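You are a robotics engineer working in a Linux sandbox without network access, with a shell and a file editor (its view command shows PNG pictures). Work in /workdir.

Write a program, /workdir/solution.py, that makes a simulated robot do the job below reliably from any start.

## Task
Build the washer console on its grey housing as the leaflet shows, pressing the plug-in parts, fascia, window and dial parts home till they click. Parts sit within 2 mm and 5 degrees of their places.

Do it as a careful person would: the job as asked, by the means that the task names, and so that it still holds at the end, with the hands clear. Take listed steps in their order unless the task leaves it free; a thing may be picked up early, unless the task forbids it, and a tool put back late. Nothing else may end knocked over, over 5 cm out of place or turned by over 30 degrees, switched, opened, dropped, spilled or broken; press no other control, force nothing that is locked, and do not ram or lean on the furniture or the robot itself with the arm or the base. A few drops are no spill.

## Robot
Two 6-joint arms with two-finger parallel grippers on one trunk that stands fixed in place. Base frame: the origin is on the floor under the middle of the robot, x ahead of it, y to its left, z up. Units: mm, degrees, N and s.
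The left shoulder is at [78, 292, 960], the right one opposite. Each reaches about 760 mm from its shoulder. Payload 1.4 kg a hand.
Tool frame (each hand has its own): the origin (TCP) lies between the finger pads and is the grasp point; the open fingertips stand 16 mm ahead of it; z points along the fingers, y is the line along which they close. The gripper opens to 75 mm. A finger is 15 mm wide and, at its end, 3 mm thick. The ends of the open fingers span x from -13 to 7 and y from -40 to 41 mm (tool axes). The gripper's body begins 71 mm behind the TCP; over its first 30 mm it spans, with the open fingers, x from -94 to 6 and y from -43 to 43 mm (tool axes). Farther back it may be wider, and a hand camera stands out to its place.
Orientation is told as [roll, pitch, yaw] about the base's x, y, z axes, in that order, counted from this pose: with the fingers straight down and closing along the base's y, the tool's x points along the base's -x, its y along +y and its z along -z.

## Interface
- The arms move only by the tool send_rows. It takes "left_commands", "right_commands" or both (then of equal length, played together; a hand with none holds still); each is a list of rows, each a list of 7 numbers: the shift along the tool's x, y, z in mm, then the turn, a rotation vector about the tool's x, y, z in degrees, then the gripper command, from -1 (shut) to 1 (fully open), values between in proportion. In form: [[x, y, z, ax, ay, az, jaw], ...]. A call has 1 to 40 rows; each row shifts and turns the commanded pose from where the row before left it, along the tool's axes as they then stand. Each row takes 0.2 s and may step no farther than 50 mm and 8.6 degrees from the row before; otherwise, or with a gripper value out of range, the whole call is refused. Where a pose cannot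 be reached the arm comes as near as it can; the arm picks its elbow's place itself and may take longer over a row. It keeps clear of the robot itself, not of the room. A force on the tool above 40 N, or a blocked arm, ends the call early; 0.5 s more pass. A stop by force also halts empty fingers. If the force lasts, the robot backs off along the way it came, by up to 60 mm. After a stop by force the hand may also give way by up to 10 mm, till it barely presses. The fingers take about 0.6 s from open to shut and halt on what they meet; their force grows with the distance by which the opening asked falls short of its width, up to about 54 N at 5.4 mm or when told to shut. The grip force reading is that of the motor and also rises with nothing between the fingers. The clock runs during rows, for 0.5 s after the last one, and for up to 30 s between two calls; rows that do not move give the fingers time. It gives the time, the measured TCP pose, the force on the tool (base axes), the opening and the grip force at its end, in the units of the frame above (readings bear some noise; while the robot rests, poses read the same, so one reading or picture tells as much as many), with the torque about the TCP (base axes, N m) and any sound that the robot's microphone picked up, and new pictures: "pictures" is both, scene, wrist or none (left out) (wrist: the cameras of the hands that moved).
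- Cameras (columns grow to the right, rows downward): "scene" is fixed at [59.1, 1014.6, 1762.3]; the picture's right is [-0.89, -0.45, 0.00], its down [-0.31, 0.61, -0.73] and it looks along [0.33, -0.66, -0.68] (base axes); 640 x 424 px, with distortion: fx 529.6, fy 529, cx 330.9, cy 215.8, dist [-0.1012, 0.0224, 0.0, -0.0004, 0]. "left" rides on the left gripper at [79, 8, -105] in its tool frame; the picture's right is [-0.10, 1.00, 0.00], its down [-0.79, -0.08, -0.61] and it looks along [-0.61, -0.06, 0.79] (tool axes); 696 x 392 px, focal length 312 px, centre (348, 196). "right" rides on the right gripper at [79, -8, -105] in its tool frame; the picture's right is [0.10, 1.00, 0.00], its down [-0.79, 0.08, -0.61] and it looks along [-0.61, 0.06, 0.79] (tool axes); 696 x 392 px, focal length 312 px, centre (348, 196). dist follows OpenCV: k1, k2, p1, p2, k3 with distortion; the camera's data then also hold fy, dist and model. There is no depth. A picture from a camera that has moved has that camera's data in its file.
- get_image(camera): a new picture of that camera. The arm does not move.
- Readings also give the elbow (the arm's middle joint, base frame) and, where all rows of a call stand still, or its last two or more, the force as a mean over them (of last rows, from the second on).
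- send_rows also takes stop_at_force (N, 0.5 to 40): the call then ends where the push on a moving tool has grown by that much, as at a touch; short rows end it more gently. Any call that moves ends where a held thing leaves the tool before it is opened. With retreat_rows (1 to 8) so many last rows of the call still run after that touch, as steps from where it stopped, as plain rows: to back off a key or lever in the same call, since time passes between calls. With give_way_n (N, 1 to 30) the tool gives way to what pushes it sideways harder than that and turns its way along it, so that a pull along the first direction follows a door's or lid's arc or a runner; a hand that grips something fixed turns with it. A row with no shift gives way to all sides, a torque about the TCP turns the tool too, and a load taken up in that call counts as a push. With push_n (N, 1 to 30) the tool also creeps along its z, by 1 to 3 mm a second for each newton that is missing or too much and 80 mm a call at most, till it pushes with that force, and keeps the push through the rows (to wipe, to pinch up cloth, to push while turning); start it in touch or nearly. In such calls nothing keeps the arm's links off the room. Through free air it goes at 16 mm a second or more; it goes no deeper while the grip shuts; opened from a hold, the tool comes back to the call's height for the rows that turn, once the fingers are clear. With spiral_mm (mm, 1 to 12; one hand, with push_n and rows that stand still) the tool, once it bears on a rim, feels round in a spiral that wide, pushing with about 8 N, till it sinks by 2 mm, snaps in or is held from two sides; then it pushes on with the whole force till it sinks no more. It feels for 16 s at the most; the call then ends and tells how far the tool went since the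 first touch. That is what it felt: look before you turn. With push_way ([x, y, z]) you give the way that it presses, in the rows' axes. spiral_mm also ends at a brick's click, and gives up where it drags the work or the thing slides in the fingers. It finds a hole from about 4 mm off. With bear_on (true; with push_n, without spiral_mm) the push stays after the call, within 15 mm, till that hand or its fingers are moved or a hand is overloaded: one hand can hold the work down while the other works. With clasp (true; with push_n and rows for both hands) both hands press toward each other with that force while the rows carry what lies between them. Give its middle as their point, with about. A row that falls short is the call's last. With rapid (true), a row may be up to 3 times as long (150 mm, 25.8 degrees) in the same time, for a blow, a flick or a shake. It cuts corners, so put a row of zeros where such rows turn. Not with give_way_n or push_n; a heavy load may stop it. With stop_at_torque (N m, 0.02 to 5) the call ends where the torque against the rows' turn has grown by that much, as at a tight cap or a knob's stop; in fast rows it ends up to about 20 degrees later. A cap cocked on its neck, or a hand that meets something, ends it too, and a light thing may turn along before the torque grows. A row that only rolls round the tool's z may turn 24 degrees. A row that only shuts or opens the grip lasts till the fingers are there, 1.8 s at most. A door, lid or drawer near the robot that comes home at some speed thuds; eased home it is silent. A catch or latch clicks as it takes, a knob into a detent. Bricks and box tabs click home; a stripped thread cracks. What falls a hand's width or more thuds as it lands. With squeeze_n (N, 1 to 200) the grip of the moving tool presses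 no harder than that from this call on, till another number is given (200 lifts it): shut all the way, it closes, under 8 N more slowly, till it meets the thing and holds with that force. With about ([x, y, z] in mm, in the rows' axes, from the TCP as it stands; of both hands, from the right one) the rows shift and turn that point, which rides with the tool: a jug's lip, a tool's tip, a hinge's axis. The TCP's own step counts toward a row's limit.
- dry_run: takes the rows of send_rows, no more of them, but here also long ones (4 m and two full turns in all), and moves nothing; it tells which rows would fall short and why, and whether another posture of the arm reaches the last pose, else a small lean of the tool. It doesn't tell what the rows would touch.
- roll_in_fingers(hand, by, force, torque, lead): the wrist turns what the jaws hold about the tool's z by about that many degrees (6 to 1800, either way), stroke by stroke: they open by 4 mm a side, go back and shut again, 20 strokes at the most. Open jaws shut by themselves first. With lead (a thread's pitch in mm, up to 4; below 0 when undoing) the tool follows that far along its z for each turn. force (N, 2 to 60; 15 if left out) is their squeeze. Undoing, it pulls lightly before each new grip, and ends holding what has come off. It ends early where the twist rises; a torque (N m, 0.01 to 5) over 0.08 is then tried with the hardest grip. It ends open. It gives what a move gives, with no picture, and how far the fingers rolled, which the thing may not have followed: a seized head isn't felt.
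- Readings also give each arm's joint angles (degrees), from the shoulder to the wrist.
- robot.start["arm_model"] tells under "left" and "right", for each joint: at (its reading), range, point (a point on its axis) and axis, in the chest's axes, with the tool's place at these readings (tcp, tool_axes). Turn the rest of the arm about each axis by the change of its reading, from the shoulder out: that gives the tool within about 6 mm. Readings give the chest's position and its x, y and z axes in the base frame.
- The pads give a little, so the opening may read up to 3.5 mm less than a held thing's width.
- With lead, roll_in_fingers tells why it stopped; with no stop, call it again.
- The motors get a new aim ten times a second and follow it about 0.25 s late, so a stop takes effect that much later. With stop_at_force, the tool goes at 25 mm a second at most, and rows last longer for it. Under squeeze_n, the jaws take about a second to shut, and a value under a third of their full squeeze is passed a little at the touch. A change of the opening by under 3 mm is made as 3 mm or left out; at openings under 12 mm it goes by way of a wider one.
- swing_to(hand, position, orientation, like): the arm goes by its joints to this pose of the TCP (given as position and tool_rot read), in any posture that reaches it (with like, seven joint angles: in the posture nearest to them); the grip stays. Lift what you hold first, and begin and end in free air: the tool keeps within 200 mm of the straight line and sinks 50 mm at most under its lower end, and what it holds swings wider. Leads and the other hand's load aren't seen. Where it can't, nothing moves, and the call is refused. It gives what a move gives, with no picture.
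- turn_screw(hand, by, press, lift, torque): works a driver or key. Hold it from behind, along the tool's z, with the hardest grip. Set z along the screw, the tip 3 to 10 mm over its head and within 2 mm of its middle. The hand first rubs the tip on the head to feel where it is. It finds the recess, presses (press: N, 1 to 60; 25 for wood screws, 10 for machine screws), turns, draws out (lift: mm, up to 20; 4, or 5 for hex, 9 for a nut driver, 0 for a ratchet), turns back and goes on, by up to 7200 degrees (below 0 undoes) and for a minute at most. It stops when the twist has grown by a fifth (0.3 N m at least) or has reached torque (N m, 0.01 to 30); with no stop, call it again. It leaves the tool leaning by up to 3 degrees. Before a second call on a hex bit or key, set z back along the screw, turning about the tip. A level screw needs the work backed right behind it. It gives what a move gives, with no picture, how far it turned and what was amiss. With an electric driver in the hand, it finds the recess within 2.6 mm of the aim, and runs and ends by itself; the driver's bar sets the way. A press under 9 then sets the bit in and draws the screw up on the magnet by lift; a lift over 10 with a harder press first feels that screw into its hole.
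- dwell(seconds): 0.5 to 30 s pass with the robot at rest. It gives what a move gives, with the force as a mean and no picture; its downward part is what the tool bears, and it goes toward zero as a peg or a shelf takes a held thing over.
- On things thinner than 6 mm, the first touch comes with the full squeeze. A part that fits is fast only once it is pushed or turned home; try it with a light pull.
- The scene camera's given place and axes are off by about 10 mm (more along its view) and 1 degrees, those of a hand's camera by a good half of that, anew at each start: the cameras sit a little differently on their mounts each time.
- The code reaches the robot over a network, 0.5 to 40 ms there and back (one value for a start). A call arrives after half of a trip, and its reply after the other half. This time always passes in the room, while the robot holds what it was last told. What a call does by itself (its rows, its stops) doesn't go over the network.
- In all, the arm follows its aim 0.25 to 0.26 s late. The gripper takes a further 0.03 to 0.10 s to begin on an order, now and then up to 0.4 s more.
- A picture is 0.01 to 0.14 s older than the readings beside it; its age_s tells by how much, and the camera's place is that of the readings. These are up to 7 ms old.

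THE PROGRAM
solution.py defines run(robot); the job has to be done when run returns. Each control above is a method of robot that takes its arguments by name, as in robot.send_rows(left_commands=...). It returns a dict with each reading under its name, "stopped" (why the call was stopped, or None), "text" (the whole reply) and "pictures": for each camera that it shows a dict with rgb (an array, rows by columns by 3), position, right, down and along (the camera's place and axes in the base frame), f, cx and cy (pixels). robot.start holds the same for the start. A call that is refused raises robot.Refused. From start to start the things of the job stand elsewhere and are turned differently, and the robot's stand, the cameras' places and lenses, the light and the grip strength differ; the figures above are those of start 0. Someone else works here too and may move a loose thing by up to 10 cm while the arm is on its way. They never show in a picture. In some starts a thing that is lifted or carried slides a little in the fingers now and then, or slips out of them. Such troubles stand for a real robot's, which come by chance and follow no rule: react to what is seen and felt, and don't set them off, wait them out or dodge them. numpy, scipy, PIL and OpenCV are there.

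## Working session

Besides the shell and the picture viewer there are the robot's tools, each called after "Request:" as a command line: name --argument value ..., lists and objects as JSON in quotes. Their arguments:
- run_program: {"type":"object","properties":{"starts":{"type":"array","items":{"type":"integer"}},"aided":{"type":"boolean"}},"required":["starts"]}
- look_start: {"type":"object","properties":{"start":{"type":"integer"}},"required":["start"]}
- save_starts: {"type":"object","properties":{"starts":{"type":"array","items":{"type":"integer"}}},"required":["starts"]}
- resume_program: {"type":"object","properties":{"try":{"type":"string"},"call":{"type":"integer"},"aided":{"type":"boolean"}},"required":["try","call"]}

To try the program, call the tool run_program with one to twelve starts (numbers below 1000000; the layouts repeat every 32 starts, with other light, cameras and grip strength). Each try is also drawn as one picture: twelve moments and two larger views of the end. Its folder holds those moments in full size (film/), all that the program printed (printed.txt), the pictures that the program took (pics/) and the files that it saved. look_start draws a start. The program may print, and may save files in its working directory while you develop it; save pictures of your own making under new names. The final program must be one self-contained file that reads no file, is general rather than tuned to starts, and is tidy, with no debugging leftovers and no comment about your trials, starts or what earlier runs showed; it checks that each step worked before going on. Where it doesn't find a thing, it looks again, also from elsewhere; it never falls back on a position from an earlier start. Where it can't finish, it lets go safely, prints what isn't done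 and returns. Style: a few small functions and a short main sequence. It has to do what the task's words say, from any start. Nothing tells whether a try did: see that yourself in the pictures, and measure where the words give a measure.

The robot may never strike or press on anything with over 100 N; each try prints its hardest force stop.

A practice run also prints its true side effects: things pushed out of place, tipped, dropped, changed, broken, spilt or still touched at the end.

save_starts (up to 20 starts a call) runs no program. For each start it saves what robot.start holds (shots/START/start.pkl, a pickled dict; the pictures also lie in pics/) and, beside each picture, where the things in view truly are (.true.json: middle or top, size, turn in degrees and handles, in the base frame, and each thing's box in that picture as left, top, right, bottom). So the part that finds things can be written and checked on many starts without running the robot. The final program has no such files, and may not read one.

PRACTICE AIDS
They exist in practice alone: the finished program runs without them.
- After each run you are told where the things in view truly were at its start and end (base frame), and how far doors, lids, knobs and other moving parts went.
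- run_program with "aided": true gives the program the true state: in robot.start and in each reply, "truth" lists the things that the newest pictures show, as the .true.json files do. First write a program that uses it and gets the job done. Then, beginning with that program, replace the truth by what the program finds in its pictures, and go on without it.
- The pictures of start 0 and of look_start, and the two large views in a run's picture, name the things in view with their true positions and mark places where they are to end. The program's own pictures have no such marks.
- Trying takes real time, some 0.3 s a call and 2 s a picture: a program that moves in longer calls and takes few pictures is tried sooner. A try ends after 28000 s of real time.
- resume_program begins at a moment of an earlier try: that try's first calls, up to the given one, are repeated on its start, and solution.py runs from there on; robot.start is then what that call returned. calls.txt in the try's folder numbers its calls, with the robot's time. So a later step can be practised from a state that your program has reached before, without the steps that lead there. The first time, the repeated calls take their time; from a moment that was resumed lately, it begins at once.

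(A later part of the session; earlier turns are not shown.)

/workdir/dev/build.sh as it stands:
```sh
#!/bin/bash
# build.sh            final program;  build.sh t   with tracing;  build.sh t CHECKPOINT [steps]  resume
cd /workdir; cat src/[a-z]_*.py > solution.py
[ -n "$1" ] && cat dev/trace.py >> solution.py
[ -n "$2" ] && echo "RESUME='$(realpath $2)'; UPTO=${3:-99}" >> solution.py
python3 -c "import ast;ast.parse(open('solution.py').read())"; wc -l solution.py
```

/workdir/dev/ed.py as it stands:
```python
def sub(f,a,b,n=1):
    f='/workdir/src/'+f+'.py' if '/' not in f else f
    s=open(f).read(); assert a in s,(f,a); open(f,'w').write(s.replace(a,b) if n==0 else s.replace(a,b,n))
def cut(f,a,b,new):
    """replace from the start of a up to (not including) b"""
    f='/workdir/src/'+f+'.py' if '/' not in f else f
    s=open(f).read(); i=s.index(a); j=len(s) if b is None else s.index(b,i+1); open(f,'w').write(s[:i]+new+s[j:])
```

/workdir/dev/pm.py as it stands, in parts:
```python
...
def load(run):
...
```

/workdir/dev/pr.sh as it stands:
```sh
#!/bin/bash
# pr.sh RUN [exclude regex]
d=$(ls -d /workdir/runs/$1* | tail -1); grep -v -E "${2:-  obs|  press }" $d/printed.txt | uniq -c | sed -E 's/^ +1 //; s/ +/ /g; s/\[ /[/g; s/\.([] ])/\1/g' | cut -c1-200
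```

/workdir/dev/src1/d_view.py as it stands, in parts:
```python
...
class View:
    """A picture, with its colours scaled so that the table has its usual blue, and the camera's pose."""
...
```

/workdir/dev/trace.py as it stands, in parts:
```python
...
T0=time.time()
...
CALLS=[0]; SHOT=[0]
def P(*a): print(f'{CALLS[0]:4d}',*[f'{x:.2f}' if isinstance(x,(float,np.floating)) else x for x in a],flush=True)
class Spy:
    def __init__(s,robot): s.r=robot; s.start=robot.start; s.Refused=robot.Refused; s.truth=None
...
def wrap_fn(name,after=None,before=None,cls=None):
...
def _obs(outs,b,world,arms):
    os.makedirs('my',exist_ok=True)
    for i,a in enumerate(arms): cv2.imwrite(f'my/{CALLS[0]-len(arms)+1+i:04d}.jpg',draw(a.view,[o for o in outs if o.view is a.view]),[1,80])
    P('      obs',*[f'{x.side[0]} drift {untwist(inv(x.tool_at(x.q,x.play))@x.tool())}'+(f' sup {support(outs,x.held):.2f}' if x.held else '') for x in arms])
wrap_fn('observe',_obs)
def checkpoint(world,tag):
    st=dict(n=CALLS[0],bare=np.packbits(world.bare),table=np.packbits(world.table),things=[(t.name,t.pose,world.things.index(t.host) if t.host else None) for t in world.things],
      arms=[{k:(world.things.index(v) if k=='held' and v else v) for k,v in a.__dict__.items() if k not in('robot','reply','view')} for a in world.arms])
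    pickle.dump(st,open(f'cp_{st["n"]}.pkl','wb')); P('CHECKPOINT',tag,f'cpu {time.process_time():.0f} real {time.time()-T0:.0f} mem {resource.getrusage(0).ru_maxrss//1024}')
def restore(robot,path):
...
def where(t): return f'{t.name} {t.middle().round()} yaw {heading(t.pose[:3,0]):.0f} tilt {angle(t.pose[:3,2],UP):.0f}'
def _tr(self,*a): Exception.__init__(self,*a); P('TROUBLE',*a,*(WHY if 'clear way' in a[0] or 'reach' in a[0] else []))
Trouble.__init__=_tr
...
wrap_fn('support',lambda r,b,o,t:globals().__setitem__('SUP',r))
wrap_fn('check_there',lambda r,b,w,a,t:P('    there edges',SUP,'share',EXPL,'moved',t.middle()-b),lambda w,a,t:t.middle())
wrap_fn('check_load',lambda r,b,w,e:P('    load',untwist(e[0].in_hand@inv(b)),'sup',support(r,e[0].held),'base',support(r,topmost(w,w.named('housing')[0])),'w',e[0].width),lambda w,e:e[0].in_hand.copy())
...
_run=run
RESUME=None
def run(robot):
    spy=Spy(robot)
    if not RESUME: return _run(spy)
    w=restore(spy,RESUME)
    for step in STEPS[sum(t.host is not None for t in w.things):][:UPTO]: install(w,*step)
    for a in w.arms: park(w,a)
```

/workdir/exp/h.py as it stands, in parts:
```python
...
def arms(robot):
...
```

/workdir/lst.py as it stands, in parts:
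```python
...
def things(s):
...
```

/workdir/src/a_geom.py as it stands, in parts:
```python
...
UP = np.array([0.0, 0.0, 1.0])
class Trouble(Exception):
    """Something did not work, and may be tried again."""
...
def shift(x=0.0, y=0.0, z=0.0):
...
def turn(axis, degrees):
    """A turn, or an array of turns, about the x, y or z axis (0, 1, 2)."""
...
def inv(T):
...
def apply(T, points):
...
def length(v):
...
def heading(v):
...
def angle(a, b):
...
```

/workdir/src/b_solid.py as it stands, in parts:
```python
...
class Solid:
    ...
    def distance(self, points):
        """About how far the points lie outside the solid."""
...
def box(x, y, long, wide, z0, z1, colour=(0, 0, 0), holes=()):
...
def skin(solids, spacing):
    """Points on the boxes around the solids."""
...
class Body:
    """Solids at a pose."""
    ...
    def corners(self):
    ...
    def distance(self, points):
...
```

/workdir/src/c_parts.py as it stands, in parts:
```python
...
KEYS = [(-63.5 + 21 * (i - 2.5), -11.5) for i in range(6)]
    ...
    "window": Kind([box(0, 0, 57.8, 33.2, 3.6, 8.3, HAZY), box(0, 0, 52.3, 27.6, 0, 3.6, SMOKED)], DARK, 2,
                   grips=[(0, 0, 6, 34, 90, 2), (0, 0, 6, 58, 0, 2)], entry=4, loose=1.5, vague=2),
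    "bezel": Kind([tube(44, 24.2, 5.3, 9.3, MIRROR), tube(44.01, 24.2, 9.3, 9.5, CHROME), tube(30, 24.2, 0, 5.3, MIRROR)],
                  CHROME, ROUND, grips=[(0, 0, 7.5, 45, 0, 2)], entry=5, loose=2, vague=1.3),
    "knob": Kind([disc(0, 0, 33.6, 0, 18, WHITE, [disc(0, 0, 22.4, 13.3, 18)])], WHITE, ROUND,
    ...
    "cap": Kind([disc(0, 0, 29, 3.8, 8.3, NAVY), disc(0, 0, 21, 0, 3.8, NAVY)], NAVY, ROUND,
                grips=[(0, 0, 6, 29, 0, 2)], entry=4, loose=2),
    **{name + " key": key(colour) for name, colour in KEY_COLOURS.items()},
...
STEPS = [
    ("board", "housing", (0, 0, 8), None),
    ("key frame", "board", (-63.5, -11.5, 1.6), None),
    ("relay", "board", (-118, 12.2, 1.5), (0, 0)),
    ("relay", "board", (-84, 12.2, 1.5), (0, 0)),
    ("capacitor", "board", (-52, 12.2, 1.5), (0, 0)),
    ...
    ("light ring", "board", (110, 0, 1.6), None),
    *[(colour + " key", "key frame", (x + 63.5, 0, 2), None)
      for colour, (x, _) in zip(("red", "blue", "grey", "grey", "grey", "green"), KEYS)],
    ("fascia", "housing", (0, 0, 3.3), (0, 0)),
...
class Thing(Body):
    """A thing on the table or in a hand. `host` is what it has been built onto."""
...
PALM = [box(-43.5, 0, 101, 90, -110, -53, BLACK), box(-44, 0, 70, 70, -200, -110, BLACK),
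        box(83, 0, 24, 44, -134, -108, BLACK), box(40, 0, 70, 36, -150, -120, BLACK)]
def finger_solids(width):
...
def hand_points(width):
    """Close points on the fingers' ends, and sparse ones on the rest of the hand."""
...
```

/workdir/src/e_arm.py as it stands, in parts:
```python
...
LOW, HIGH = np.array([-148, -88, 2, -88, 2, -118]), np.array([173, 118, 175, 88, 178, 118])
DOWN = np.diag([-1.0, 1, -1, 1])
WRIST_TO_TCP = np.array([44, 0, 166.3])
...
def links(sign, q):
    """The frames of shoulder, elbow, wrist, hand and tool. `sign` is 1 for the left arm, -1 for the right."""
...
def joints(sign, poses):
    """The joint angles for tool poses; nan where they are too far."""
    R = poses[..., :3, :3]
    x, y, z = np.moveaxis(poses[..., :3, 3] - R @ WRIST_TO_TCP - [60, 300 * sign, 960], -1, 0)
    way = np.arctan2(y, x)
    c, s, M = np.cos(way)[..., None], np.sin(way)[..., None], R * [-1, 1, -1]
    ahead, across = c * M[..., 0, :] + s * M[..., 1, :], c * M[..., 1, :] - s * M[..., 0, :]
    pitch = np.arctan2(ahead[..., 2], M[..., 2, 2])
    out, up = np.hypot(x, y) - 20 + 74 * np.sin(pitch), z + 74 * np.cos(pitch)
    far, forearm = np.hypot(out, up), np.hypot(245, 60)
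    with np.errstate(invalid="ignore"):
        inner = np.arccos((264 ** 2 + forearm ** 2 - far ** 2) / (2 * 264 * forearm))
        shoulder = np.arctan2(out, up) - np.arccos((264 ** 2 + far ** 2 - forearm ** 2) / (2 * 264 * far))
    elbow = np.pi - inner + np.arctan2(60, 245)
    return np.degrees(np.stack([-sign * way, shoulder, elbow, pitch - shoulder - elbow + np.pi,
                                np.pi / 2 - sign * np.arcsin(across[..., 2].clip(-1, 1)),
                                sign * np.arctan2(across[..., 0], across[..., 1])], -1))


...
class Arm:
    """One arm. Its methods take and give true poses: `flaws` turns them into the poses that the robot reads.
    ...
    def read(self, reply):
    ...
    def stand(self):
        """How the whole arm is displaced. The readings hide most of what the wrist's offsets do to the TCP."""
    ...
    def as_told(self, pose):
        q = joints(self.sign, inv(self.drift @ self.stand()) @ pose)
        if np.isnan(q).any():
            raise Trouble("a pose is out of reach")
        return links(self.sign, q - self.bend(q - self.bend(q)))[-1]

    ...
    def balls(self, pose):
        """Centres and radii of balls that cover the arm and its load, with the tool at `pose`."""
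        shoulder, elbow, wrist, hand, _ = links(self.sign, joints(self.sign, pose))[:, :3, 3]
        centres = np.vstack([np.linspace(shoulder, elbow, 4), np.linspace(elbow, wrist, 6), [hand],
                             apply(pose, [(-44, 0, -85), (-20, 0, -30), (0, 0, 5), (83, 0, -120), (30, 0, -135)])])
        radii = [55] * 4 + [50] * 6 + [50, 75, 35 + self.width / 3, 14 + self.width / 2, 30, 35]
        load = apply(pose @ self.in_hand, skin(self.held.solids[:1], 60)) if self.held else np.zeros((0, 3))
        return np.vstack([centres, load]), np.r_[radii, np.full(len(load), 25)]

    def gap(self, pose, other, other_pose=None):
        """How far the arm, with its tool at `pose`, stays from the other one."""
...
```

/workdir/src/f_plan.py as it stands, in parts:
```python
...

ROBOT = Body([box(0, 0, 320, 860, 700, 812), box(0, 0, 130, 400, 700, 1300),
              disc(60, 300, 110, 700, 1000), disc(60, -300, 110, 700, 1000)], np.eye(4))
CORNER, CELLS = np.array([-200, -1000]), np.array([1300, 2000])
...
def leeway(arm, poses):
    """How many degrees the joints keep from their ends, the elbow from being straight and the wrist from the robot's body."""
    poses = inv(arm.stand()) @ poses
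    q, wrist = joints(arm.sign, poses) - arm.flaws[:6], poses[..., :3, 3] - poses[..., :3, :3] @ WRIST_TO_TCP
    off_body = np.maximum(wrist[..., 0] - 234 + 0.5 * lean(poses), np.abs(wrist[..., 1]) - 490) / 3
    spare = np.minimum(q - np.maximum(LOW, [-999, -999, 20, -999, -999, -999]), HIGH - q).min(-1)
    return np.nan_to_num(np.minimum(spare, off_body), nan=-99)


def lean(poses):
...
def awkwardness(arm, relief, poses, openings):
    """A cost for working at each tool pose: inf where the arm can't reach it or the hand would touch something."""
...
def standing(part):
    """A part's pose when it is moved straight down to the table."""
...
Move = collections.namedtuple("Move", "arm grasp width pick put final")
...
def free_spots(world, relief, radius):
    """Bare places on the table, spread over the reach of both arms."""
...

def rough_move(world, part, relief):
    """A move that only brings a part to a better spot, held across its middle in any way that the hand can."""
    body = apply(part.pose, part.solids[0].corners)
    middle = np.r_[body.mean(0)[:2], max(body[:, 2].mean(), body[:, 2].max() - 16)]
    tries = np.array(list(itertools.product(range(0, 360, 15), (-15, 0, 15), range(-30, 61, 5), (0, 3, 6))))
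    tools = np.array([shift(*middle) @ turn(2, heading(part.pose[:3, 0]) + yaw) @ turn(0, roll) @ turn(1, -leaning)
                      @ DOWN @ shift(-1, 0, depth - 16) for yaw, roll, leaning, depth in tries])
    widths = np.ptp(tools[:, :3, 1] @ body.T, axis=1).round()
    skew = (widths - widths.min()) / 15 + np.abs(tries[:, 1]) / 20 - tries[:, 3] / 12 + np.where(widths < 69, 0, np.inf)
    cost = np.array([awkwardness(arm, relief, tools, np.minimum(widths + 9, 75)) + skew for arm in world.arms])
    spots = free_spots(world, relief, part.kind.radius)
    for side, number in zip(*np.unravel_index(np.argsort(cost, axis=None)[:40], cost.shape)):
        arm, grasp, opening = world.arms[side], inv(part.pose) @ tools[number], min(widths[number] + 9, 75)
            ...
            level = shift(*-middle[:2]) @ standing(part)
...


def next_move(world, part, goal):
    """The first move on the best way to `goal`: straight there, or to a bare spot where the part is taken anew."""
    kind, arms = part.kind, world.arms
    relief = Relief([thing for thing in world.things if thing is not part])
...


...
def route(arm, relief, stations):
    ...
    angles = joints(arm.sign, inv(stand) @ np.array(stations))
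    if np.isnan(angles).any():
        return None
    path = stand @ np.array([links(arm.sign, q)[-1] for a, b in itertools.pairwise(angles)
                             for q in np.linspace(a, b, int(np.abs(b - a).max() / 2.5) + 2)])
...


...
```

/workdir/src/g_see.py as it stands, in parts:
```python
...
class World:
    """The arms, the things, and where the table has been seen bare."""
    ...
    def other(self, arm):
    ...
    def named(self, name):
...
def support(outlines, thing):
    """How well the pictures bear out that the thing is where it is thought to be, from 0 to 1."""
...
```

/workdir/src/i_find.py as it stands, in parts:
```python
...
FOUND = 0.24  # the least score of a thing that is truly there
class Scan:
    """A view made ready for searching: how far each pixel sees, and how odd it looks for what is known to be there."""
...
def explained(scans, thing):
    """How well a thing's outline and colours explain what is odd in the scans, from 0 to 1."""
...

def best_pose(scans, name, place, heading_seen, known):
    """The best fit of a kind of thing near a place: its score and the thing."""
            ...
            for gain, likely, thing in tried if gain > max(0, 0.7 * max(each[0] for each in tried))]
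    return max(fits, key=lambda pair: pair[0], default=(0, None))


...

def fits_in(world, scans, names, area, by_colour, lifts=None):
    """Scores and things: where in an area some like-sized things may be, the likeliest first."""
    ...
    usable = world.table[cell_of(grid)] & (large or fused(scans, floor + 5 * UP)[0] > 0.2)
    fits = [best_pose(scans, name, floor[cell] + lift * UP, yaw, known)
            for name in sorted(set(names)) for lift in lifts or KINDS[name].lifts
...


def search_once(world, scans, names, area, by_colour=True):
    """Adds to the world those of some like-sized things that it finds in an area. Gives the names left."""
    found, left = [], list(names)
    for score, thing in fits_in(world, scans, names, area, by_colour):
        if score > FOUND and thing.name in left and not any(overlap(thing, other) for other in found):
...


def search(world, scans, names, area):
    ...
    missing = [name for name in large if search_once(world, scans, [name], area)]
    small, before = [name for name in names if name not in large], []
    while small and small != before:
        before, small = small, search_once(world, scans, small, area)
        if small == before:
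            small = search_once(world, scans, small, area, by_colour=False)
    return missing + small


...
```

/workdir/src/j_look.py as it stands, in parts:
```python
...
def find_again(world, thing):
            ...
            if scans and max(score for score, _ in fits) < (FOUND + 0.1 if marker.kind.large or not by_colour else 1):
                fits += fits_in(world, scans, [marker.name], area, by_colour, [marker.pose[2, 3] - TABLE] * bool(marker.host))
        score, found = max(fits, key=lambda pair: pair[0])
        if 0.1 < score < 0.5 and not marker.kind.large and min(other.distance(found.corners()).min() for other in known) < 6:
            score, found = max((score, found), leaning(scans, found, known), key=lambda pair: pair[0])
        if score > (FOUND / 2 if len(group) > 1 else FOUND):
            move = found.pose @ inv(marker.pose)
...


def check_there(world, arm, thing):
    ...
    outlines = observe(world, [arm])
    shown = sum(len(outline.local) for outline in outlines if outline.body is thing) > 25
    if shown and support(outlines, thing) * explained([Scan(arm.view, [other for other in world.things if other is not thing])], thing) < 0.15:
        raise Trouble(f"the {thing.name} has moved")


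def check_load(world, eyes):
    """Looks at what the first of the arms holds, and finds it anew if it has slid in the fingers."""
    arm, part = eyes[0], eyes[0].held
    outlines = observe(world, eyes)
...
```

View /workdir/v/a.png

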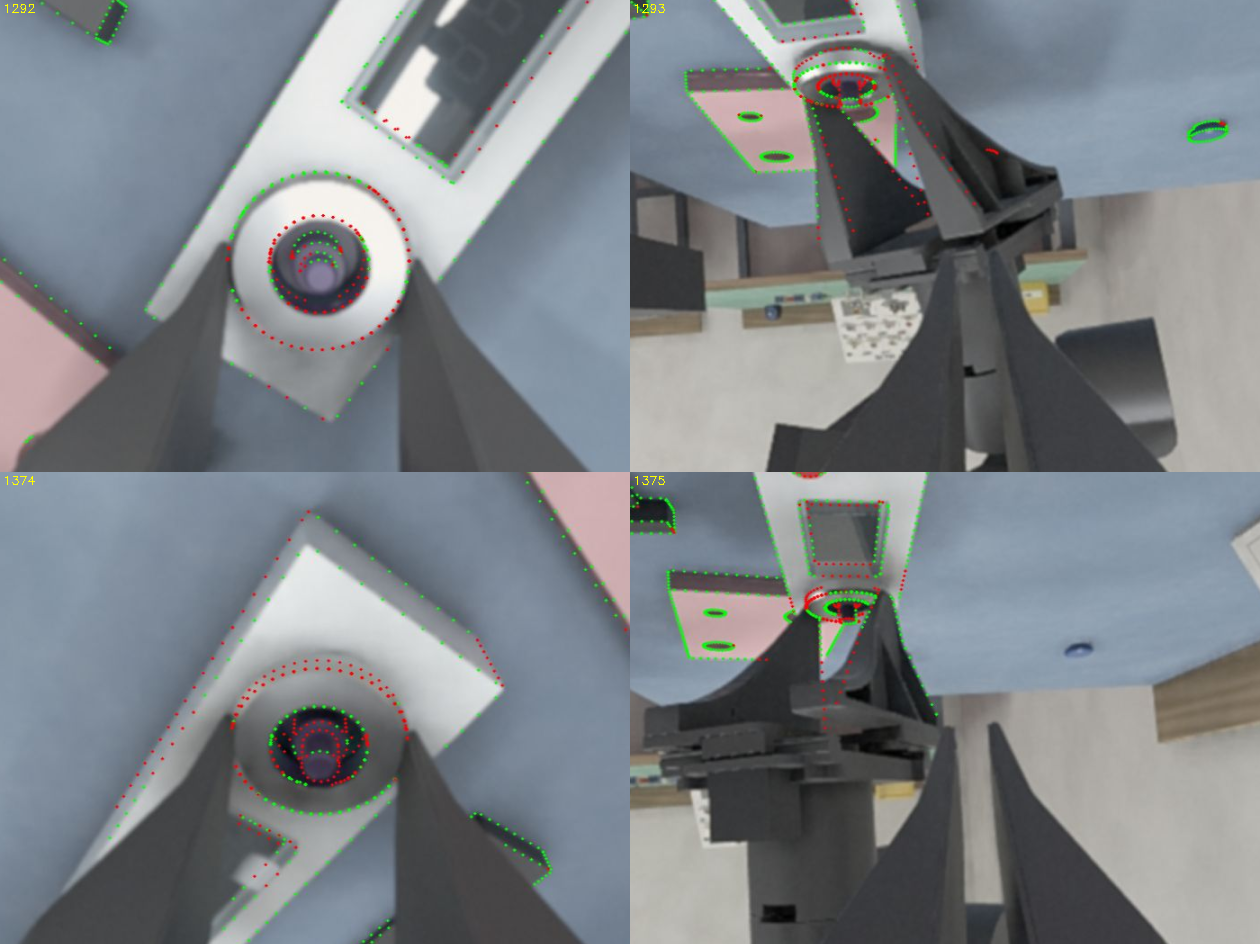

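```bash
cd /workdir; grep -h "there edges" runs/035*/printed.txt | awk '{print $4,$6}' | sort -n | head -12 | tr '\n' ';'; echo; grep -h "there edges" runs/035*/printed.txt | awk '{print $6,$4}' | sort -n | head -12| tr '\n' ';'
python3 - <<'E'
import sys; sys.path.insert(0,'dev')
from ed import *
sub('c_parts','''    *[(colour + " key", "key frame", (x + 63.5, 0, 2), None)
      for colour, (x, _) in zip(("red", "blue", "grey", "grey", "grey", "green"), KEYS)],''','''    *[(colour + " key", "board", (x, y, 3.6), None)
      for colour, (x, y) in zip(("red", "blue", "grey", "grey", "grey", "green"), KEYS)],''')
sub('f_plan','box(0, 0, 320, 860, 700, 812)','box(0, 0, 332, 860, 797, 856)')
sub('c_parts','entry=4, loose=1.5, vague=2','entry=4, loose=0.8, vague=2')
sub('c_parts','entry=5, loose=2, vague=1.3','entry=5.3, loose=1, vague=1.3')
sub('c_parts','entry=4, loose=2)','entry=4, loose=1)')
cut('j_look','    shown = sum(len(outline.local)','\n\ndef check_load','''    shown = sum(len(outline.local) for outline in outlines if outline.body is thing) > 25
    share = explained([Scan(arm.view, [other for other in world.things if other is not thing])], thing)
    if shown and share + support(outlines, thing) < 0.7:
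        raise Trouble(f"the {thing.name} has moved")
''')
cut('f_plan','def rough_move','\n\ndef next_move','''def pinches(part):
    """Tool poses all around the top of a part, the widths between the pads there, and a cost for each."""
    points = apply(part.pose, skin(part.solids, 1 + part.kind.radius / 15))
    points = points[part.distance(points) < 0.2]
    middle = np.r_[part.middle()[:2], max(points[:, 2].mean(), points[:, 2].max() - 16)]
    found = []
    for yaw, roll, leaning, depth in itertools.product(range(0, 360, 15), (-15, 0, 15), range(-30, 61, 10), (0, 3, 6)):
        tool = shift(*middle) @ turn(2, heading(part.pose[:3, 0]) + yaw) @ turn(0, roll) @ turn(1, -leaning) @ DOWN @ shift(-1, 0, depth - 16)
        x, y, z = apply(inv(tool), points).T
        y = y[(np.abs(x) < 8) & (z < 16.5)]
        if len(y) and np.ptp(y) < 69:
            flat = min(np.mean(y < y.min() + 1), np.mean(y > y.max() - 1))
            found.append((tool @ shift(y=(y.min() + y.max()) / 2), round(np.ptp(y)), np.ptp(y) / 30 + abs(roll) / 20 - depth / 12 - flat ** 0.5))
    return [np.array(column) for column in zip(*found)]


def rough_move(world, part, relief):
    """A move that only brings a part to a better spot, held across its middle in any way that the hand can."""
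    tools, widths, skew = pinches(part)
    cost = np.array([awkwardness(arm, relief, tools, np.minimum(widths + 9, 75)) + skew for arm in world.arms])
    level = shift(*-part.middle()[:2]) @ standing(part)
    puts = np.array([shift(*spot) @ turn(2, yaw) @ level for spot in free_spots(world, relief, part.kind.radius) for yaw in range(0, 360, 30)])
    for side, number in zip(*np.unravel_index(np.argsort(cost, axis=None)[:60], cost.shape)):
        arm, grasp, opening = world.arms[side], inv(part.pose) @ tools[number], min(widths[number] + 9, 75)
        if np.isfinite(cost[side, number]) and part.distance(apply(tools[number], hand_points(opening)[0])).min() > 0.5:
            worth = awkwardness(arm, relief, puts @ grasp, np.full(len(puts), opening))
            worth += np.abs(length(puts[:, :2, 3] - [60, 300 * arm.sign]) - 380) / 150
            if np.isfinite(worth.min(initial=np.inf)):
                return Move(arm, grasp, widths[number], part.pose, puts[worth.argmin()], False)
    raise Trouble(f"no way to take the {part.name}")
''')
# leaning inside best_pose
sub('i_find','def best_pose(scans, name, place, heading_seen, known):','def best_pose(scans, name, place, heading_seen, known, thorough):')
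sub('i_find','''    return max(fits, key=lambda pair: pair[0], default=(0, None))
''','''    for score, thing in sorted(fits, key=lambda pair: -pair[0])[:2 * (thorough and not kind.large)]:
        if 0.05 < score < 0.45 and min(other.distance(thing.corners()).min() for other in known) < 6:
            fits.append(leaning(scans, thing, known))
    return max(fits, key=lambda pair: pair[0], default=(0, None))
''')
sub('i_find','def fits_in(world, scans, names, area, by_colour, lifts=None):','def fits_in(world, scans, names, area, by_colour, thorough, lifts=None):')
sub('i_find','floor[cell] + lift * UP, yaw, known)','floor[cell] + lift * UP, yaw, known, thorough)')
sub('i_find','def search_once(world, scans, names, area, by_colour=True):','def search_once(world, scans, names, area, by_colour=True, thorough=False):')
sub('i_find','in fits_in(world, scans, names, area, by_colour):','in fits_in(world, scans, names, area, by_colour, thorough):')
cut('i_find','    small, before = [name','    return missing + small','''    small, before = [name for name in names if name not in large], []
    while small and small != before:
        before = small
        for by_colour, thorough in ((True, False), (True, True), (False, True)):
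            if small == before:
                small = search_once(world, scans, small, area, by_colour, thorough)
''')
sub('j_look','area, by_colour, [marker.pose','area, by_colour, True, [marker.pose')
cut('j_look','        if 0.1 < score < 0.5 and not marker','        if score > (FOUND / 2','')
s=open('dev/trace.py').read()
s=s.replace("def P(*a): print(f'{CALLS[0]:4d}',*[f'{x:.2f}' if isinstance(x,(float,np.floating)) else x for x in a],flush=True)","LOG=open('log.txt','w'); NOTES=[]\ndef P(*a): print(f'{CALLS[0]:4d}',*[f'{x:.2f}' if isinstance(x,(float,np.floating)) else x for x in a],flush=True,file=LOG)")
s=s.replace("def _tr(self,*a): Exception.__init__(self,*a);","def _tr(self,*a): Exception.__init__(self,*a); NOTES.append(f'{CALLS[0]} {a[0]}') if 'clear way' not in a[0] else 0;")
s=s.replace("    if not RESUME: return _run(spy)\n","    try: _run(spy) if not RESUME else _resume(spy)\n    finally: print(f'cpu {time.process_time():.0f} real {time.time()-T0:.0f} mem {resource.getrusage(0).ru_maxrss//1024};','; '.join(NOTES)[-700:])\ndef _resume(spy):\n")
s=s.replace("wrap_fn('check_there',lambda r,b,w,a,t:P('    there edges',SUP,'share',EXPL,'moved',t.middle()-b),lambda w,a,t:t.middle())","""_check_there=check_there
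def check_there(w,a,t):
    b=t.middle(); globals().update(SUP=-1.,EXPL=-1.)
    try: _check_there(w,a,t)
    finally: P('    there edges',SUP,'share',EXPL,'moved',t.middle()-b)""")
s=s.replace("    P('      obs',","    for i,a in enumerate(arms): cv2.imwrite(f'my/{CALLS[0]-len(arms)+1+i:04d}r.jpg',a.view.raw['rgb'][:,:,::-1],[1,95])\n    pickle.dump(dict(state(world),views=[(a.side,{k:v for k,v in a.view.raw.items() if k in('f','cx','cy')},a.view.pose,a.view.width) for a in arms]),open(f'my/{CALLS[0]:04d}.pkl','wb'))\n    P('      obs',")
s=s.replace("def checkpoint(world,tag):\n    st=dict(n=CALLS[0],bare=np.packbits(world.bare),table=np.packbits(world.table),things=","wrap_fn('__init__',lambda r,b,v,pic,*a:setattr(v,'raw',pic),cls=View)\ndef state(world):\n    return dict(n=CALLS[0],things=")
s=s.replace("    pickle.dump(st,open(f'cp_","def checkpoint(world,tag):\n    st=dict(state(world),bare=np.packbits(world.bare),table=np.packbits(world.table))\n    pickle.dump(st,open(f'cp_")
open('dev/trace.py','w').write(s)
E
sed -i 's#\$d/printed.txt#$(ls $d/log.txt $d/printed.txt 2>/dev/null | head -1)#' dev/pr.sh
cat >> dev/lib.py <<'E'
def rundir(r): return sorted(glob.glob(f'/workdir/runs/{r}*'))[-1]
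def load_cp(r,n):
    """world at checkpoint n, or at the observation n (with its views)"""
    d=rundir(r); cps=sorted(int(f.split('cp_')[1][:-4]) for f in glob.glob(d+'/cp_*.pkl')); st=pickle.load(open(f'{d}/cp_{max([c for c in cps if c<=n] or cps[:1])}.pkl','rb'))
    if os.path.exists(f'{d}/my/{n:04d}.pkl'): st.update(pickle.load(open(f'{d}/my/{n:04d}.pkl','rb')))
    w=World.__new__(World); w.things=[Thing(n_,p) for n_,p,h in st['things']]; w.bare,w.table=(np.unpackbits(st[k])[:CELLS.prod()].reshape(CELLS).astype(bool) for k in('bare','table'))
    for t,(n_,p,h) in zip(w.things,st['things']): t.host=None if h is None else w.things[h]
    w.arms=[]
    for x in st['arms']:
        a=Arm.__new__(Arm); a.__dict__.update(x); a.held=None if x['held'] is None else w.things[x['held']]; w.arms.append(a)
    for i,(side,pic,pose,width) in enumerate(st.get('views',[])):
        a=w.arms[side=='right']; a.view=v=View(dict(pic,rgb=cv2.imread(f"{d}/my/{n-len(st['views'])+1+i:04d}r.jpg")[:,:,::-1]),pose); v.arm=a; v.riders=[Body(finger_solids(width)+PALM[:1],inv(a.mount))]; w.view=v
    return w
def where(t): return f'{t.name} {t.middle().round()} yaw {heading(t.pose[:3,0]):.0f} tilt {angle(t.pose[:3,2],UP):.0f}'
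def say(m): return f"{m.arm.side} w {m.width:.0f} {'final' if m.final else f'via {m.put[:2,3].round()} tilt {angle(m.put[:3,2],UP):.0f}'} leans {lean(m.pick@m.grasp):.0f} {lean(m.put@m.grasp):.0f} yaw {heading(-(m.pick@m.grasp)[:3,0]):.0f}"
E
cat > /tmp/a.py <<'E'
exec(open('/workdir/dev/lib.py').read())
for r,n,name in (('035_start34',190,'relay'),('035_start33',392,'capacitor'),('035_start33',855,'blue key'),('035_start33',924,'grey key')):
    w=load_cp(r,n); p=min([t for t in w.named(name) if not t.host],key=lambda t:t.middle()[0]); st=[s for s in STEPS if s[0]==name][0]; t0=time.time()
    print(where(p),say(next_move(w,p,w.named(st[1])[0].pose@shift(*st[2]))),time.time()-t0)
E
OMP_NUM_THREADS=1 python3 /tmp/a.py; ls runs/035_start34
```

```text
0.23 0.75;0.24 0.65;0.25 0.74;0.25 0.87;0.27 0.87;0.28 0.91;0.32 0.75;0.33 0.82;0.33 0.90;0.34 0.83;0.34 0.91;0.35 0.92;
0.65 0.24;0.65 0.38;0.70 0.47;0.72 0.47;0.72 0.50;0.73 0.43;0.74 0.25;0.75 0.23;0.75 0.32;0.77 0.49;0.79 0.50;0.79 0.50;relay [208. 129. 747.] yaw 3 tilt 90 left w 19 via [388. 455.] tilt 90 leans 20 20 yaw 3 4.138940095901489
capacitor [207.  58. 745.] yaw 56 tilt 91 left w 18 via [243. 214.] tilt 90 leans 11 10 yaw -34 3.6327600479125977
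blue key [ 220. -269.  754.] yaw -10 tilt 1 right w 14 final leans 11 10 yaw 5 0.3686487674713135
grey key [207. 161. 754.] yaw 12 tilt 1 left w 14 final leans 11 10 yaw -3 0.38411998748779297
calls.txt
cp_105.pkl
cp_172.pkl
cp_62.pkl
film
film.png
my
pics
printed.txt
solution.py
```

```bash
cd /workdir; dev/build.sh t
```

```text
1982 solution.py
```

Request:
run_program --starts '[64,66,67,68,69,70,71,72]'

```text
start 64: the simulator could not run this start; take another

start 66: the simulator could not run this start; take another

start 67: the program ran to its end; ended at 223 s after 141 calls; force stops 0; side effects: wb frame is still touched; picture: runs/036_start67/film.png
truly, at the start (base frame, mm): console housing middle [465.0, -86.0, 749.0], turned -91.0 degrees; circuit board middle [379.0, -108.0, 763.0], turned -95.0 degrees; key frame middle [730.0, 189.0, 746.0], turned -179.0 degrees; red push key middle [286.0, -251.0, 755.0], turned -63.0 degrees; blue push key middle [245.0, -295.0, 755.0], turned -63.0 degrees; grey push key middle [251.0, -105.0, 755.0], turned -14.0 degrees; grey push key middle [287.0, -206.0, 755.0], turned 30.0 degrees; grey push key middle [307.0, -5.0, 755.0], turned 93.0 degrees; green push key middle [251.0, 0.0, 755.0], turned 44.0 degrees; light ring middle [546.0, -510.0, 751.0], turned -79.0 degrees; console fascia middle [555.0, -100.0, 756.0], turned -90.0 degrees; relay middle [375.0, 257.0, 752.0], turned 175.0 degrees; relay middle [283.0, 147.0, 747.0], turned 156.0 degrees; film capacitor middle [508.0, 309.0, 745.0], turned -121.0 degrees; buzzer middle [618.0, -98.0, 748.0], turned 34.0 degrees; time display middle [559.0, 147.0, 746.0], turned 98.0 degrees
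truly, at the end (base frame, mm): console housing middle [465.0, -86.0, 749.0], turned -91.0 degrees; circuit board middle [465.0, -85.0, 759.0], turned -91.0 degrees; key frame middle [727.0, 189.0, 773.0], turned -179.0 degrees; red push key middle [286.0, -251.0, 755.0], turned -63.0 degrees; blue push key middle [245.0, -295.0, 755.0], turned -63.0 degrees; grey push key middle [251.0, -105.0, 755.0], turned -14.0 degrees; grey push key middle [287.0, -206.0, 755.0], turned 30.0 degrees; grey push key middle [307.0, -5.0, 755.0], turned 93.0 degrees; green push key middle [251.0, 0.0, 755.0], turned 44.0 degrees; light ring middle [546.0, -510.0, 751.0], turned -79.0 degrees; console fascia middle [555.0, -100.0, 756.0], turned -90.0 degrees; relay middle [375.0, 257.0, 752.0], turned 175.0 degrees; film capacitor middle [508.0, 309.0, 745.0], turned -121.0 degrees; buzzer middle [618.0, -98.0, 748.0], turned 34.0 degrees; time display middle [559.0, 147.0, 746.0], turned 98.0 degrees; selector rotor middle [623.0, -208.0, 750.0], turned -87.0 degrees
Stopped: the key frame can't be found. Not built in: key frame, relay, relay, capacitor, buzzer, display, rotor, light ring, red key, blue key, grey key, grey key, grey key, green key, fascia, window, bezel, knob, cap.
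cpu 180 real 814 mem 582; 140 a pose is out of reach

start 68: the simulator could not run this start; take another

start 69: the simulator could not run this start; take another

start 70: the simulator could not run this start; take another

start 71: the simulator could not run this start; take another

start 72: the simulator could not run this start; take another
```

```bash
cd /workdir; free -m; nproc; ps aux --sort=-rss | head -5 | cut -c1-150; dmesg 2>/dev/null | tail -5; ls -d runs/036*; dev/pr.sh 036_start67 | tail -22
```

```text
               total        used        free      shared  buff/cache   available
Mem:            3984         343        3635          13         225        3641
Swap:              0           0           0
2
USER       PID %CPU %MEM    VSZ   RSS TTY      STAT START   TIME COMMAND
root         1  0.4  0.3  67152 14640 ?        S<Ll 15:02   1:16 /process_api --firecracker-init --addr 0.0.0.0:2024 --max-ws-buffer-size 32768 --bloc
agent    17301  0.0  0.1   7112  4232 ?        R    19:46   0:00 ps aux --sort=-rss
agent      444  0.0  0.0   6148  3368 ?        Ss   15:02   0:00 bash /dev/fd/3
runs/036_start64
runs/036_start66
runs/036_start67
runs/036_start68
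runs/036_start69
runs/036_start70
runs/036_start71
runs/036_start72
 141 TROUBLE no clear way for the right arm [242 -514 921] [571 -41 911] [723 191 784] route route route route
 141 TROUBLE no clear way for the right arm [242 -514 921] [414 106 911] [723 191 784] route route route route
 141 TROUBLE no clear way for the right arm [242 -514 921] [507 19 938] [723 191 784] route route route route
 141 TROUBLE no clear way for the right arm [242 -514 921] [519 -175 848] [723 191 784] route route route route
 141 TROUBLE no clear way for the right arm [242 -514 921] [298 198 888] [723 191 784] route route route route
 141 TROUBLE no clear way for the right arm [242 -514 921] [224 157 848] [723 191 784] route route route none
 141 TROUBLE no clear way for the right arm [242 -514 921] [372 138 818] [723 191 784] route route route route
 141 TROUBLE no clear way for the right arm [242 -514 921] [256 26 888] [723 191 784] route route route route
 141 TROUBLE no clear way for the right arm [242 -514 921] [381 149 911] [723 191 784] route route route route
 141 TROUBLE no clear way for the right arm [242 -514 921] [323 213 911] [723 191 784] route route route none
 141 TROUBLE no clear way for the right arm [242 -514 921] [464 44 911] [723 191 784] route route route route
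 141 TROUBLE no clear way for the right arm [242 -514 921] [393 127 938] [723 191 784] route route route route
 141 TROUBLE no clear way for the right arm [242 -514 921] [481 121 961] [723 191 784] route route route route
 141 TROUBLE no clear way for the right arm [242 -514 921] [444 173 911] [723 191 784] route route route route
 141 TROUBLE no clear way for the right arm [242 -514 921] [531 80 911] [723 191 784] route route route route
 141 TROUBLE no clear way for the right arm [242 -514 921] [481 121 911] [723 191 784] route route route route
 141 TROUBLE no clear way for the right arm [242 -514 921] [274 234 961] [723 191 784] route route route none
 141 TROUBLE no clear way for the right arm [242 -514 921] [256 216 888] [723 191 784] route route route none
 141 TROUBLE no clear way for the right arm [242 -514 921] [274 234 911] [723 191 784] route route route none
 141 TROUBLE no clear way for the right arm [242 -514 921] [256 216 938] [723 191 784] route route route none
 141 SWEEP 0
 2 141 TROUBLE no clear way for the left arm [723 191 784] [240 514 920] [242 -514 921] none none route route
```

```bash
cd /workdir; for s in 64 66 68 69 70 71 72; do echo == $s $(ls runs/036_start$s | tr '\n' ' '); tail -2 runs/036_start$s/log.txt | cut -c1-150; done; dev/pr.sh 036_start67 | grep -v "no clear way for the right" | tail -22 | cut -c1-250; grep -m5 "141 TROUBLE" runs/036_start67/log.txt | cut -c1-400
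```

```text
== 64 log.txt pics printed.txt solution.py
== 66 log.txt pics printed.txt solution.py
== 68 log.txt pics printed.txt solution.py
== 69 log.txt pics printed.txt solution.py
== 70 log.txt pics printed.txt solution.py
== 71 log.txt pics printed.txt solution.py
== 72 log.txt pics printed.txt solution.py
 81 there edges 0.61 share 0.88 moved [0.3 -0.3 -0.1]
 85 taken w 21.60 in hand [-0.1 -0 0.8 -0.1 -0.1 0.1]
 89 watcher [-62.3 233.1 126.9]
 91 guess 0.58 [0 0 -0 -0 0 0]
 91 load [0 0 -0 0 -0.1 0 ] sup 0.58 base 0.25 w 21.60
 95 lined [-0.5 -0.3 -1.1 -0.1 -0 -0.1]
 98 misfit fit_in [0.8 0 ] [-0.5 0.5 -0.1 0 0 -0 ]
 103 guess 0.60 [-0 0 -0 -0.2 0 -0 ]
 103 misfit is_seated [0.8 0.1] [-0.4 0.5 -0.1 -0.2 0.1 -0.1]
 105 CHECKPOINT DONE board cpu 150 real 760 mem 582
 125 found key frame [731 191 746] yaw 2 tilt 0 moved 0.7 0 best 0.67
 125 MOVE key frame left w 22 via [440 402] tilt 0 leans 45 45
 129 there edges 0.84 share 0.89 moved [0.7 -0.6 -0 ]
 135 there edges 0.71 share 0.90 moved [0.8 0.4 0 ]
 139 taken w 21.60 in hand [-0 -0.1 0.5 -0.1 0.1 -0.3]
 139 TROUBLE no clear way for the left arm [723 191 784] [433 406 783] [242 -513 921] route none route route
 140 TROUBLE a pose is out of reach [723 191 784] [433 406 783] [242 -513 921] route none route route
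 141 put aside key frame
 141 TROUBLE no clear way for the left arm [723 191 784] [432 402 784] [242 -514 921] route none route route
 141 recovered
 141 SWEEP 0
 2 141 TROUBLE no clear way for the left arm [723 191 784] [240 514 920] [242 -514 921] none none route route
 141 TROUBLE no clear way for the left arm [723. 191. 784.] [432. 402. 784.] [ 242. -514.  921.] route none route route
 141 TROUBLE no clear way for the right arm [ 242. -514.  921.] [515.  73. 970.] [723. 191. 784.] route route route route
 141 TROUBLE no clear way for the right arm [ 242. -514.  921.] [604. -16. 943.] [723. 191. 784.] route route route route
 141 TROUBLE no clear way for the right arm [ 242. -514.  921.] [495. 134. 943.] [723. 191. 784.] route route route route
 141 TROUBLE no clear way for the right arm [ 242. -514.  921.] [554.  24. 943.] [723. 191. 784.] route route route route
```

```bash
cd /workdir; cat runs/036_start64/printed.txt | head; python3 - <<'E'
import sys; sys.path.insert(0,'dev')
from ed import *
sub('e_arm','"""The joint angles for tool poses; nan where they are too far."""','"""The joint angles for tool poses. Where these are too far, the elbow comes out more than straight."""')
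cut('e_arm','    far, forearm = np.hypot(out, up)','    return np.degrees(np.stack([-sign','''    forearm = np.hypot(245, 60)
    far = np.clip(np.hypot(out, up), 30, 263.999 + forearm)
    shoulder = np.arctan2(out, up) - np.arccos((264 ** 2 + far ** 2 - forearm ** 2) / (2 * 264 * far))
    elbow = np.arccos((far ** 2 - 264 ** 2 - forearm ** 2) / (2 * 264 * forearm)) + np.radians(STRAIGHT + far - np.hypot(out, up))
''')
sub('e_arm','DOWN = np.diag','STRAIGHT = np.degrees(np.arctan2(60, 245))  # what the elbow reads when the arm is stretched out\nDOWN = np.diag')
sub('e_arm','if np.isnan(q).any():','if q[2] < STRAIGHT:')
sub('e_arm','links(self.sign, joints(self.sign, pose))[:, :3, 3]','links(self.sign, joints(self.sign, inv(self.stand()) @ pose))[:, :3, 3]')
sub('f_plan','return np.nan_to_num(np.minimum(spare, off_body), nan=-99)','return np.minimum(spare, off_body)')
sub('f_plan','''    if np.isnan(angles).any():
        return None
''','')
E
cat > /tmp/a.py <<'E'
exec(open('/workdir/dev/lib.py').read())
q=np.array([10,20,60,30,80,20.]); print(joints(1,links(1,q)[-1]),joints(-1,links(-1,q)[-1]))
w=load_cp('036_start67',139); a=w.arms[0]; print(a.q,a.gap(a.tool(),w.arms[1]),leeway(a,a.tool()))
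E
OMP_NUM_THREADS=1 python3 /tmp/a.py; dev/build.sh t
```

```text
[10. 20. 60. 30. 80. 20.] [10. 20. 60. 30. 80. 20.]
[10.42 81.8  23.85 29.38 96.89  9.81] 491.6756348541952 6.910290288440574
1980 solution.py
```

Request:
run_program --starts '[64,66,99,70]'

```text
start 64: the program crashed; ended at 2079 s after 1150 calls; force stops 0; side effects: none; picture: runs/037_start64/film.png
truly, at the start (base frame, mm): console housing middle [525.0, 98.0, 749.0], turned -92.0 degrees; circuit board middle [421.0, 101.0, 763.0], turned -99.0 degrees; key frame middle [644.0, 387.0, 746.0], turned 55.0 degrees; red push key middle [322.0, 87.0, 755.0], turned 20.0 degrees; blue push key middle [320.0, 34.0, 755.0], turned -145.0 degrees; grey push key middle [299.0, -25.0, 755.0], turned 16.0 degrees; grey push key middle [637.0, -159.0, 755.0], turned 135.0 degrees; grey push key middle [314.0, 152.0, 755.0], turned -109.0 degrees; green push key middle [307.0, 203.0, 755.0], turned 119.0 degrees; light ring middle [464.0, -297.0, 751.0], turned -50.0 degrees; console fascia middle [639.0, 110.0, 756.0], turned -86.0 degrees; relay middle [320.0, 255.0, 747.0], turned 159.0 degrees; relay middle [347.0, 299.0, 747.0], turned 139.0 degrees; film capacitor middle [582.0, 519.0, 745.0], turned 115.0 degrees; buzzer middle [403.0, 273.0, 748.0], turned 99.0 degrees; time display middle [429.0, 363.0, 746.0], turned 144.0 degrees
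truly, at the end (base frame, mm): console housing middle [532.0, 98.0, 749.0], turned -93.0 degrees; circuit board middle [532.0, 98.0, 759.0], turned -93.0 degrees; key frame middle [525.0, 162.0, 756.0], turned -93.0 degrees; red push key middle [527.0, 215.0, 768.0], turned 17.0 degrees; blue push key middle [526.0, 193.0, 768.0], turned -88.0 degrees; grey push key middle [525.0, 173.0, 768.0], turned 75.0 degrees; grey push key middle [523.0, 131.0, 768.0], turned 178.0 degrees; grey push key middle [524.0, 152.0, 768.0], turned -54.0 degrees; green push key middle [522.0, 110.0, 768.0], turned 176.0 degrees; light ring middle [527.0, -12.0, 761.0], turned -54.0 degrees; console fascia middle [639.0, 110.0, 756.0], turned -86.0 degrees; relay middle [551.0, 215.0, 761.0], turned 88.0 degrees; relay middle [549.0, 181.0, 760.0], turned 88.0 degrees; film capacitor middle [548.0, 149.0, 760.0], turned 87.0 degrees; buzzer middle [546.0, 122.0, 759.0], turned 162.0 degrees; time display middle [530.0, 52.0, 764.0], turned -93.0 degrees
cpu 446 real 1504 mem 629; 242 stopped in row 5 (left hand): the arm was blocked; the commanded pose is now the measured one; 565 the display has slid too far in the fingers
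Traceback (most recent call last):
  File "solution.py", line 1975, in run
    try: _run(spy) if not RESUME else _resume(spy)
         ~~~~^^^^^
  File "solution.py", line 1867, in run
    install(world, *to_do[0])
    ~~~~~~~^^^^^^^^^^^^^^^^^^
  File "solution.py", line 1908, in g
    r=f(*a,**k)
  File "solution.py", line 1853, in install
    if carry_out(world, part, next_move(world, part, host.pose @ shift(*place)), host, clicks):
                              ~~~~~~~~~^^^^^^^^^^^^^^^^^^^^^^^^^^^^^^^^^^^^^^^^
  File "solution.py", line 1908, in g
    r=f(*a,**k)
  File "solution.py", line 1034, in next_move
    cost, poses = (np.array(a) for a in zip(*[ways_to_hold(arms, relief, kind, stop, 9) for stop in stops]))
    ^^^^^^^^^^^
ValueError: not enough values to unpack (expected 2, got 0)

start 66: the program ran to its end; ended at 2265 s after 1286 calls; force stops 0; side effects: none; picture: runs/037_start66/film.png
truly, at the start (base frame, mm): console housing middle [423.0, -53.0, 749.0], turned -88.0 degrees; circuit board middle [297.0, -45.0, 763.0], turned -106.0 degrees; key frame middle [513.0, 264.0, 746.0], turned -86.0 degrees; red push key middle [572.0, 80.0, 755.0], turned 89.0 degrees; blue push key middle [277.0, 339.0, 755.0], turned 57.0 degrees; grey push key middle [569.0, 31.0, 755.0], turned 118.0 degrees; grey push key middle [422.0, -462.0, 755.0], turned 143.0 degrees; grey push key middle [201.0, 195.0, 755.0], turned 119.0 degrees; green push key middle [280.0, 147.0, 755.0], turned -112.0 degrees; light ring middle [504.0, -463.0, 751.0], turned 0.0 degrees; console fascia middle [505.0, -50.0, 756.0], turned -90.0 degrees; relay middle [207.0, 127.0, 747.0], turned 3.0 degrees; relay middle [446.0, 356.0, 747.0], turned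 84.0 degrees; film capacitor middle [638.0, 218.0, 745.0], turned -140.0 degrees; time display middle [583.0, 328.0, 746.0], turned 109.0 degrees; selector rotor middle [342.0, -393.0, 750.0], turned -34.0 degrees
truly, at the end (base frame, mm): console housing middle [426.0, -54.0, 749.0], turned -89.0 degrees; green push key middle [415.0, -43.0, 768.0], turned -8.0 degrees; light ring middle [429.0, -164.0, 761.0], turned -163.0 degrees; console fascia middle [426.0, -54.0, 761.0], turned -89.0 degrees; time display middle [428.0, -100.0, 764.0], turned -89.0 degrees; display window middle [427.0, -100.0, 779.0], turned -89.0 degrees; dial bezel middle [429.0, -164.0, 779.0], turned 177.0 degrees; programme grip middle [429.0, -164.0, 794.0], turned 92.0 degrees; centre cap middle [429.0, -164.0, 806.0], turned -163.0 degrees; trim holder middle [451.0, -318.0, 746.0], turned -98.0 degrees; plug-in parts holder middle [420.0, 212.0, 746.0], turned -90.0 degrees; red tape gun middle [379.0, 854.0, 769.0], turned 10.0 degrees
cpu 464 real 1676 mem 633;

start 99: the program ran to its end; ended at 2533 s after 1471 calls; force stops 0; side effects: wb fascia is still touched; picture: runs/037_start99/film.png
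truly, at the start (base frame, mm): console housing middle [465.0, -86.0, 749.0], turned -91.0 degrees; circuit board middle [379.0, -108.0, 763.0], turned -95.0 degrees; key frame middle [730.0, 189.0, 746.0], turned -179.0 degrees; red push key middle [286.0, -251.0, 755.0], turned -63.0 degrees; blue push key middle [245.0, -295.0, 755.0], turned -63.0 degrees; grey push key middle [251.0, -105.0, 755.0], turned -14.0 degrees; grey push key middle [287.0, -206.0, 755.0], turned 30.0 degrees; grey push key middle [307.0, -5.0, 755.0], turned 93.0 degrees; green push key middle [251.0, -1.0, 755.0], turned 44.0 degrees; light ring middle [546.0, -511.0, 751.0], turned -79.0 degrees; console fascia middle [555.0, -100.0, 756.0], turned -90.0 degrees; relay middle [375.0, 257.0, 752.0], turned 175.0 degrees; relay middle [283.0, 147.0, 747.0], turned 156.0 degrees; film capacitor middle [508.0, 308.0, 745.0], turned -121.0 degrees; buzzer middle [618.0, -98.0, 748.0], turned 34.0 degrees; time display middle [559.0, 147.0, 746.0], turned 98.0 degrees
truly, at the end (base frame, mm): console housing middle [428.0, -89.0, 749.0], turned -98.0 degrees; red push key middle [432.0, 29.0, 768.0], turned -128.0 degrees; blue push key middle [429.0, 7.0, 768.0], turned -108.0 degrees; console fascia middle [239.0, -515.0, 907.0], turned -50.0 degrees; relay middle [452.0, -7.0, 760.0], turned 83.0 degrees; relay middle [456.0, 27.0, 761.0], turned 83.0 degrees; display window middle [448.0, -448.0, 754.0], turned -100.0 degrees; dial bezel middle [648.0, -435.0, 745.0], turned 119.0 degrees; programme grip middle [631.0, -274.0, 749.0], turned 79.0 degrees; trim holder middle [425.0, -406.0, 746.0], turned -100.0 degrees; red tape gun middle [429.0, 804.0, 769.0], turned 10.0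 degrees; plug-in parts holder middle [413.0, 166.0, 746.0], turned -100.0 degrees
Stopped: the housing can't be found. Not built in: fascia, window, bezel, knob, cap.
cpu 547 real 1864 mem 697; 470 the relay does not go in; 1346 the fascia has moved; 1362 the fascia has moved

start 70: the program ran to its end; ended at 2222 s after 1218 calls; force stops 1, the hardest at 40 N; side effects: none; picture: runs/037_start70/film.png
truly, at the start (base frame, mm): console housing middle [440.0, -101.0, 749.0], turned -92.0 degrees; circuit board middle [337.0, -108.0, 763.0], turned -90.0 degrees; key frame middle [523.0, 158.0, 746.0], turned -86.0 degrees; red push key middle [306.0, 89.0, 755.0], turned -25.0 degrees; blue push key middle [323.0, 229.0, 755.0], turned 48.0 degrees; grey push key middle [319.0, -292.0, 755.0], turned 145.0 degrees; grey push key middle [287.0, -236.0, 755.0], turned 27.0 degrees; grey push key middle [242.0, -133.0, 755.0], turned 165.0 degrees; green push key middle [235.0, -35.0, 755.0], turned 152.0 degrees; light ring middle [541.0, -404.0, 751.0], turned -43.0 degrees; console fascia middle [537.0, -196.0, 756.0], turned -94.0 degrees; relay middle [228.0, 7.0, 747.0], turned 34.0 degrees; relay middle [676.0, 165.0, 747.0], turned 35.0 degrees; film capacitor middle [247.0, -97.0, 745.0], turned -68.0 degrees; buzzer middle [291.0, 177.0, 748.0], turned -141.0 degrees; time display middle [238.0, 91.0, 746.0], turned 23.0 degrees
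truly, at the end (base frame, mm): console fascia middle [444.0, -106.0, 761.0], turned -94.0 degrees; selector rotor middle [486.0, -497.0, 762.0], turned -157.0 degrees; dial bezel middle [486.0, -498.0, 759.0], turned 155.0 degrees; programme grip middle [580.0, -510.0, 749.0], turned -130.0 degrees; centre cap middle [309.0, -455.0, 745.0], turned 128.0 degrees; trim holder middle [411.0, -349.0, 746.0], turned -88.0 degrees; red tape gun middle [379.0, 804.0, 769.0], turned 10.0 degrees; plug-in parts holder middle [420.0, 162.0, 746.0], turned -90.0 degrees
Stopped: the bezel can't be found. Not built in: bezel, knob, cap.
cpu 451 real 1592 mem 622; 1120 stopped in row 10 (right hand): the held thing left the tool; the commanded pose is now the measured one; 1174 stopped in row 3 (right hand): the force on the tool passed its limit at 40 N (the readings are from after the stop); the commanded pose is now the measured one
```

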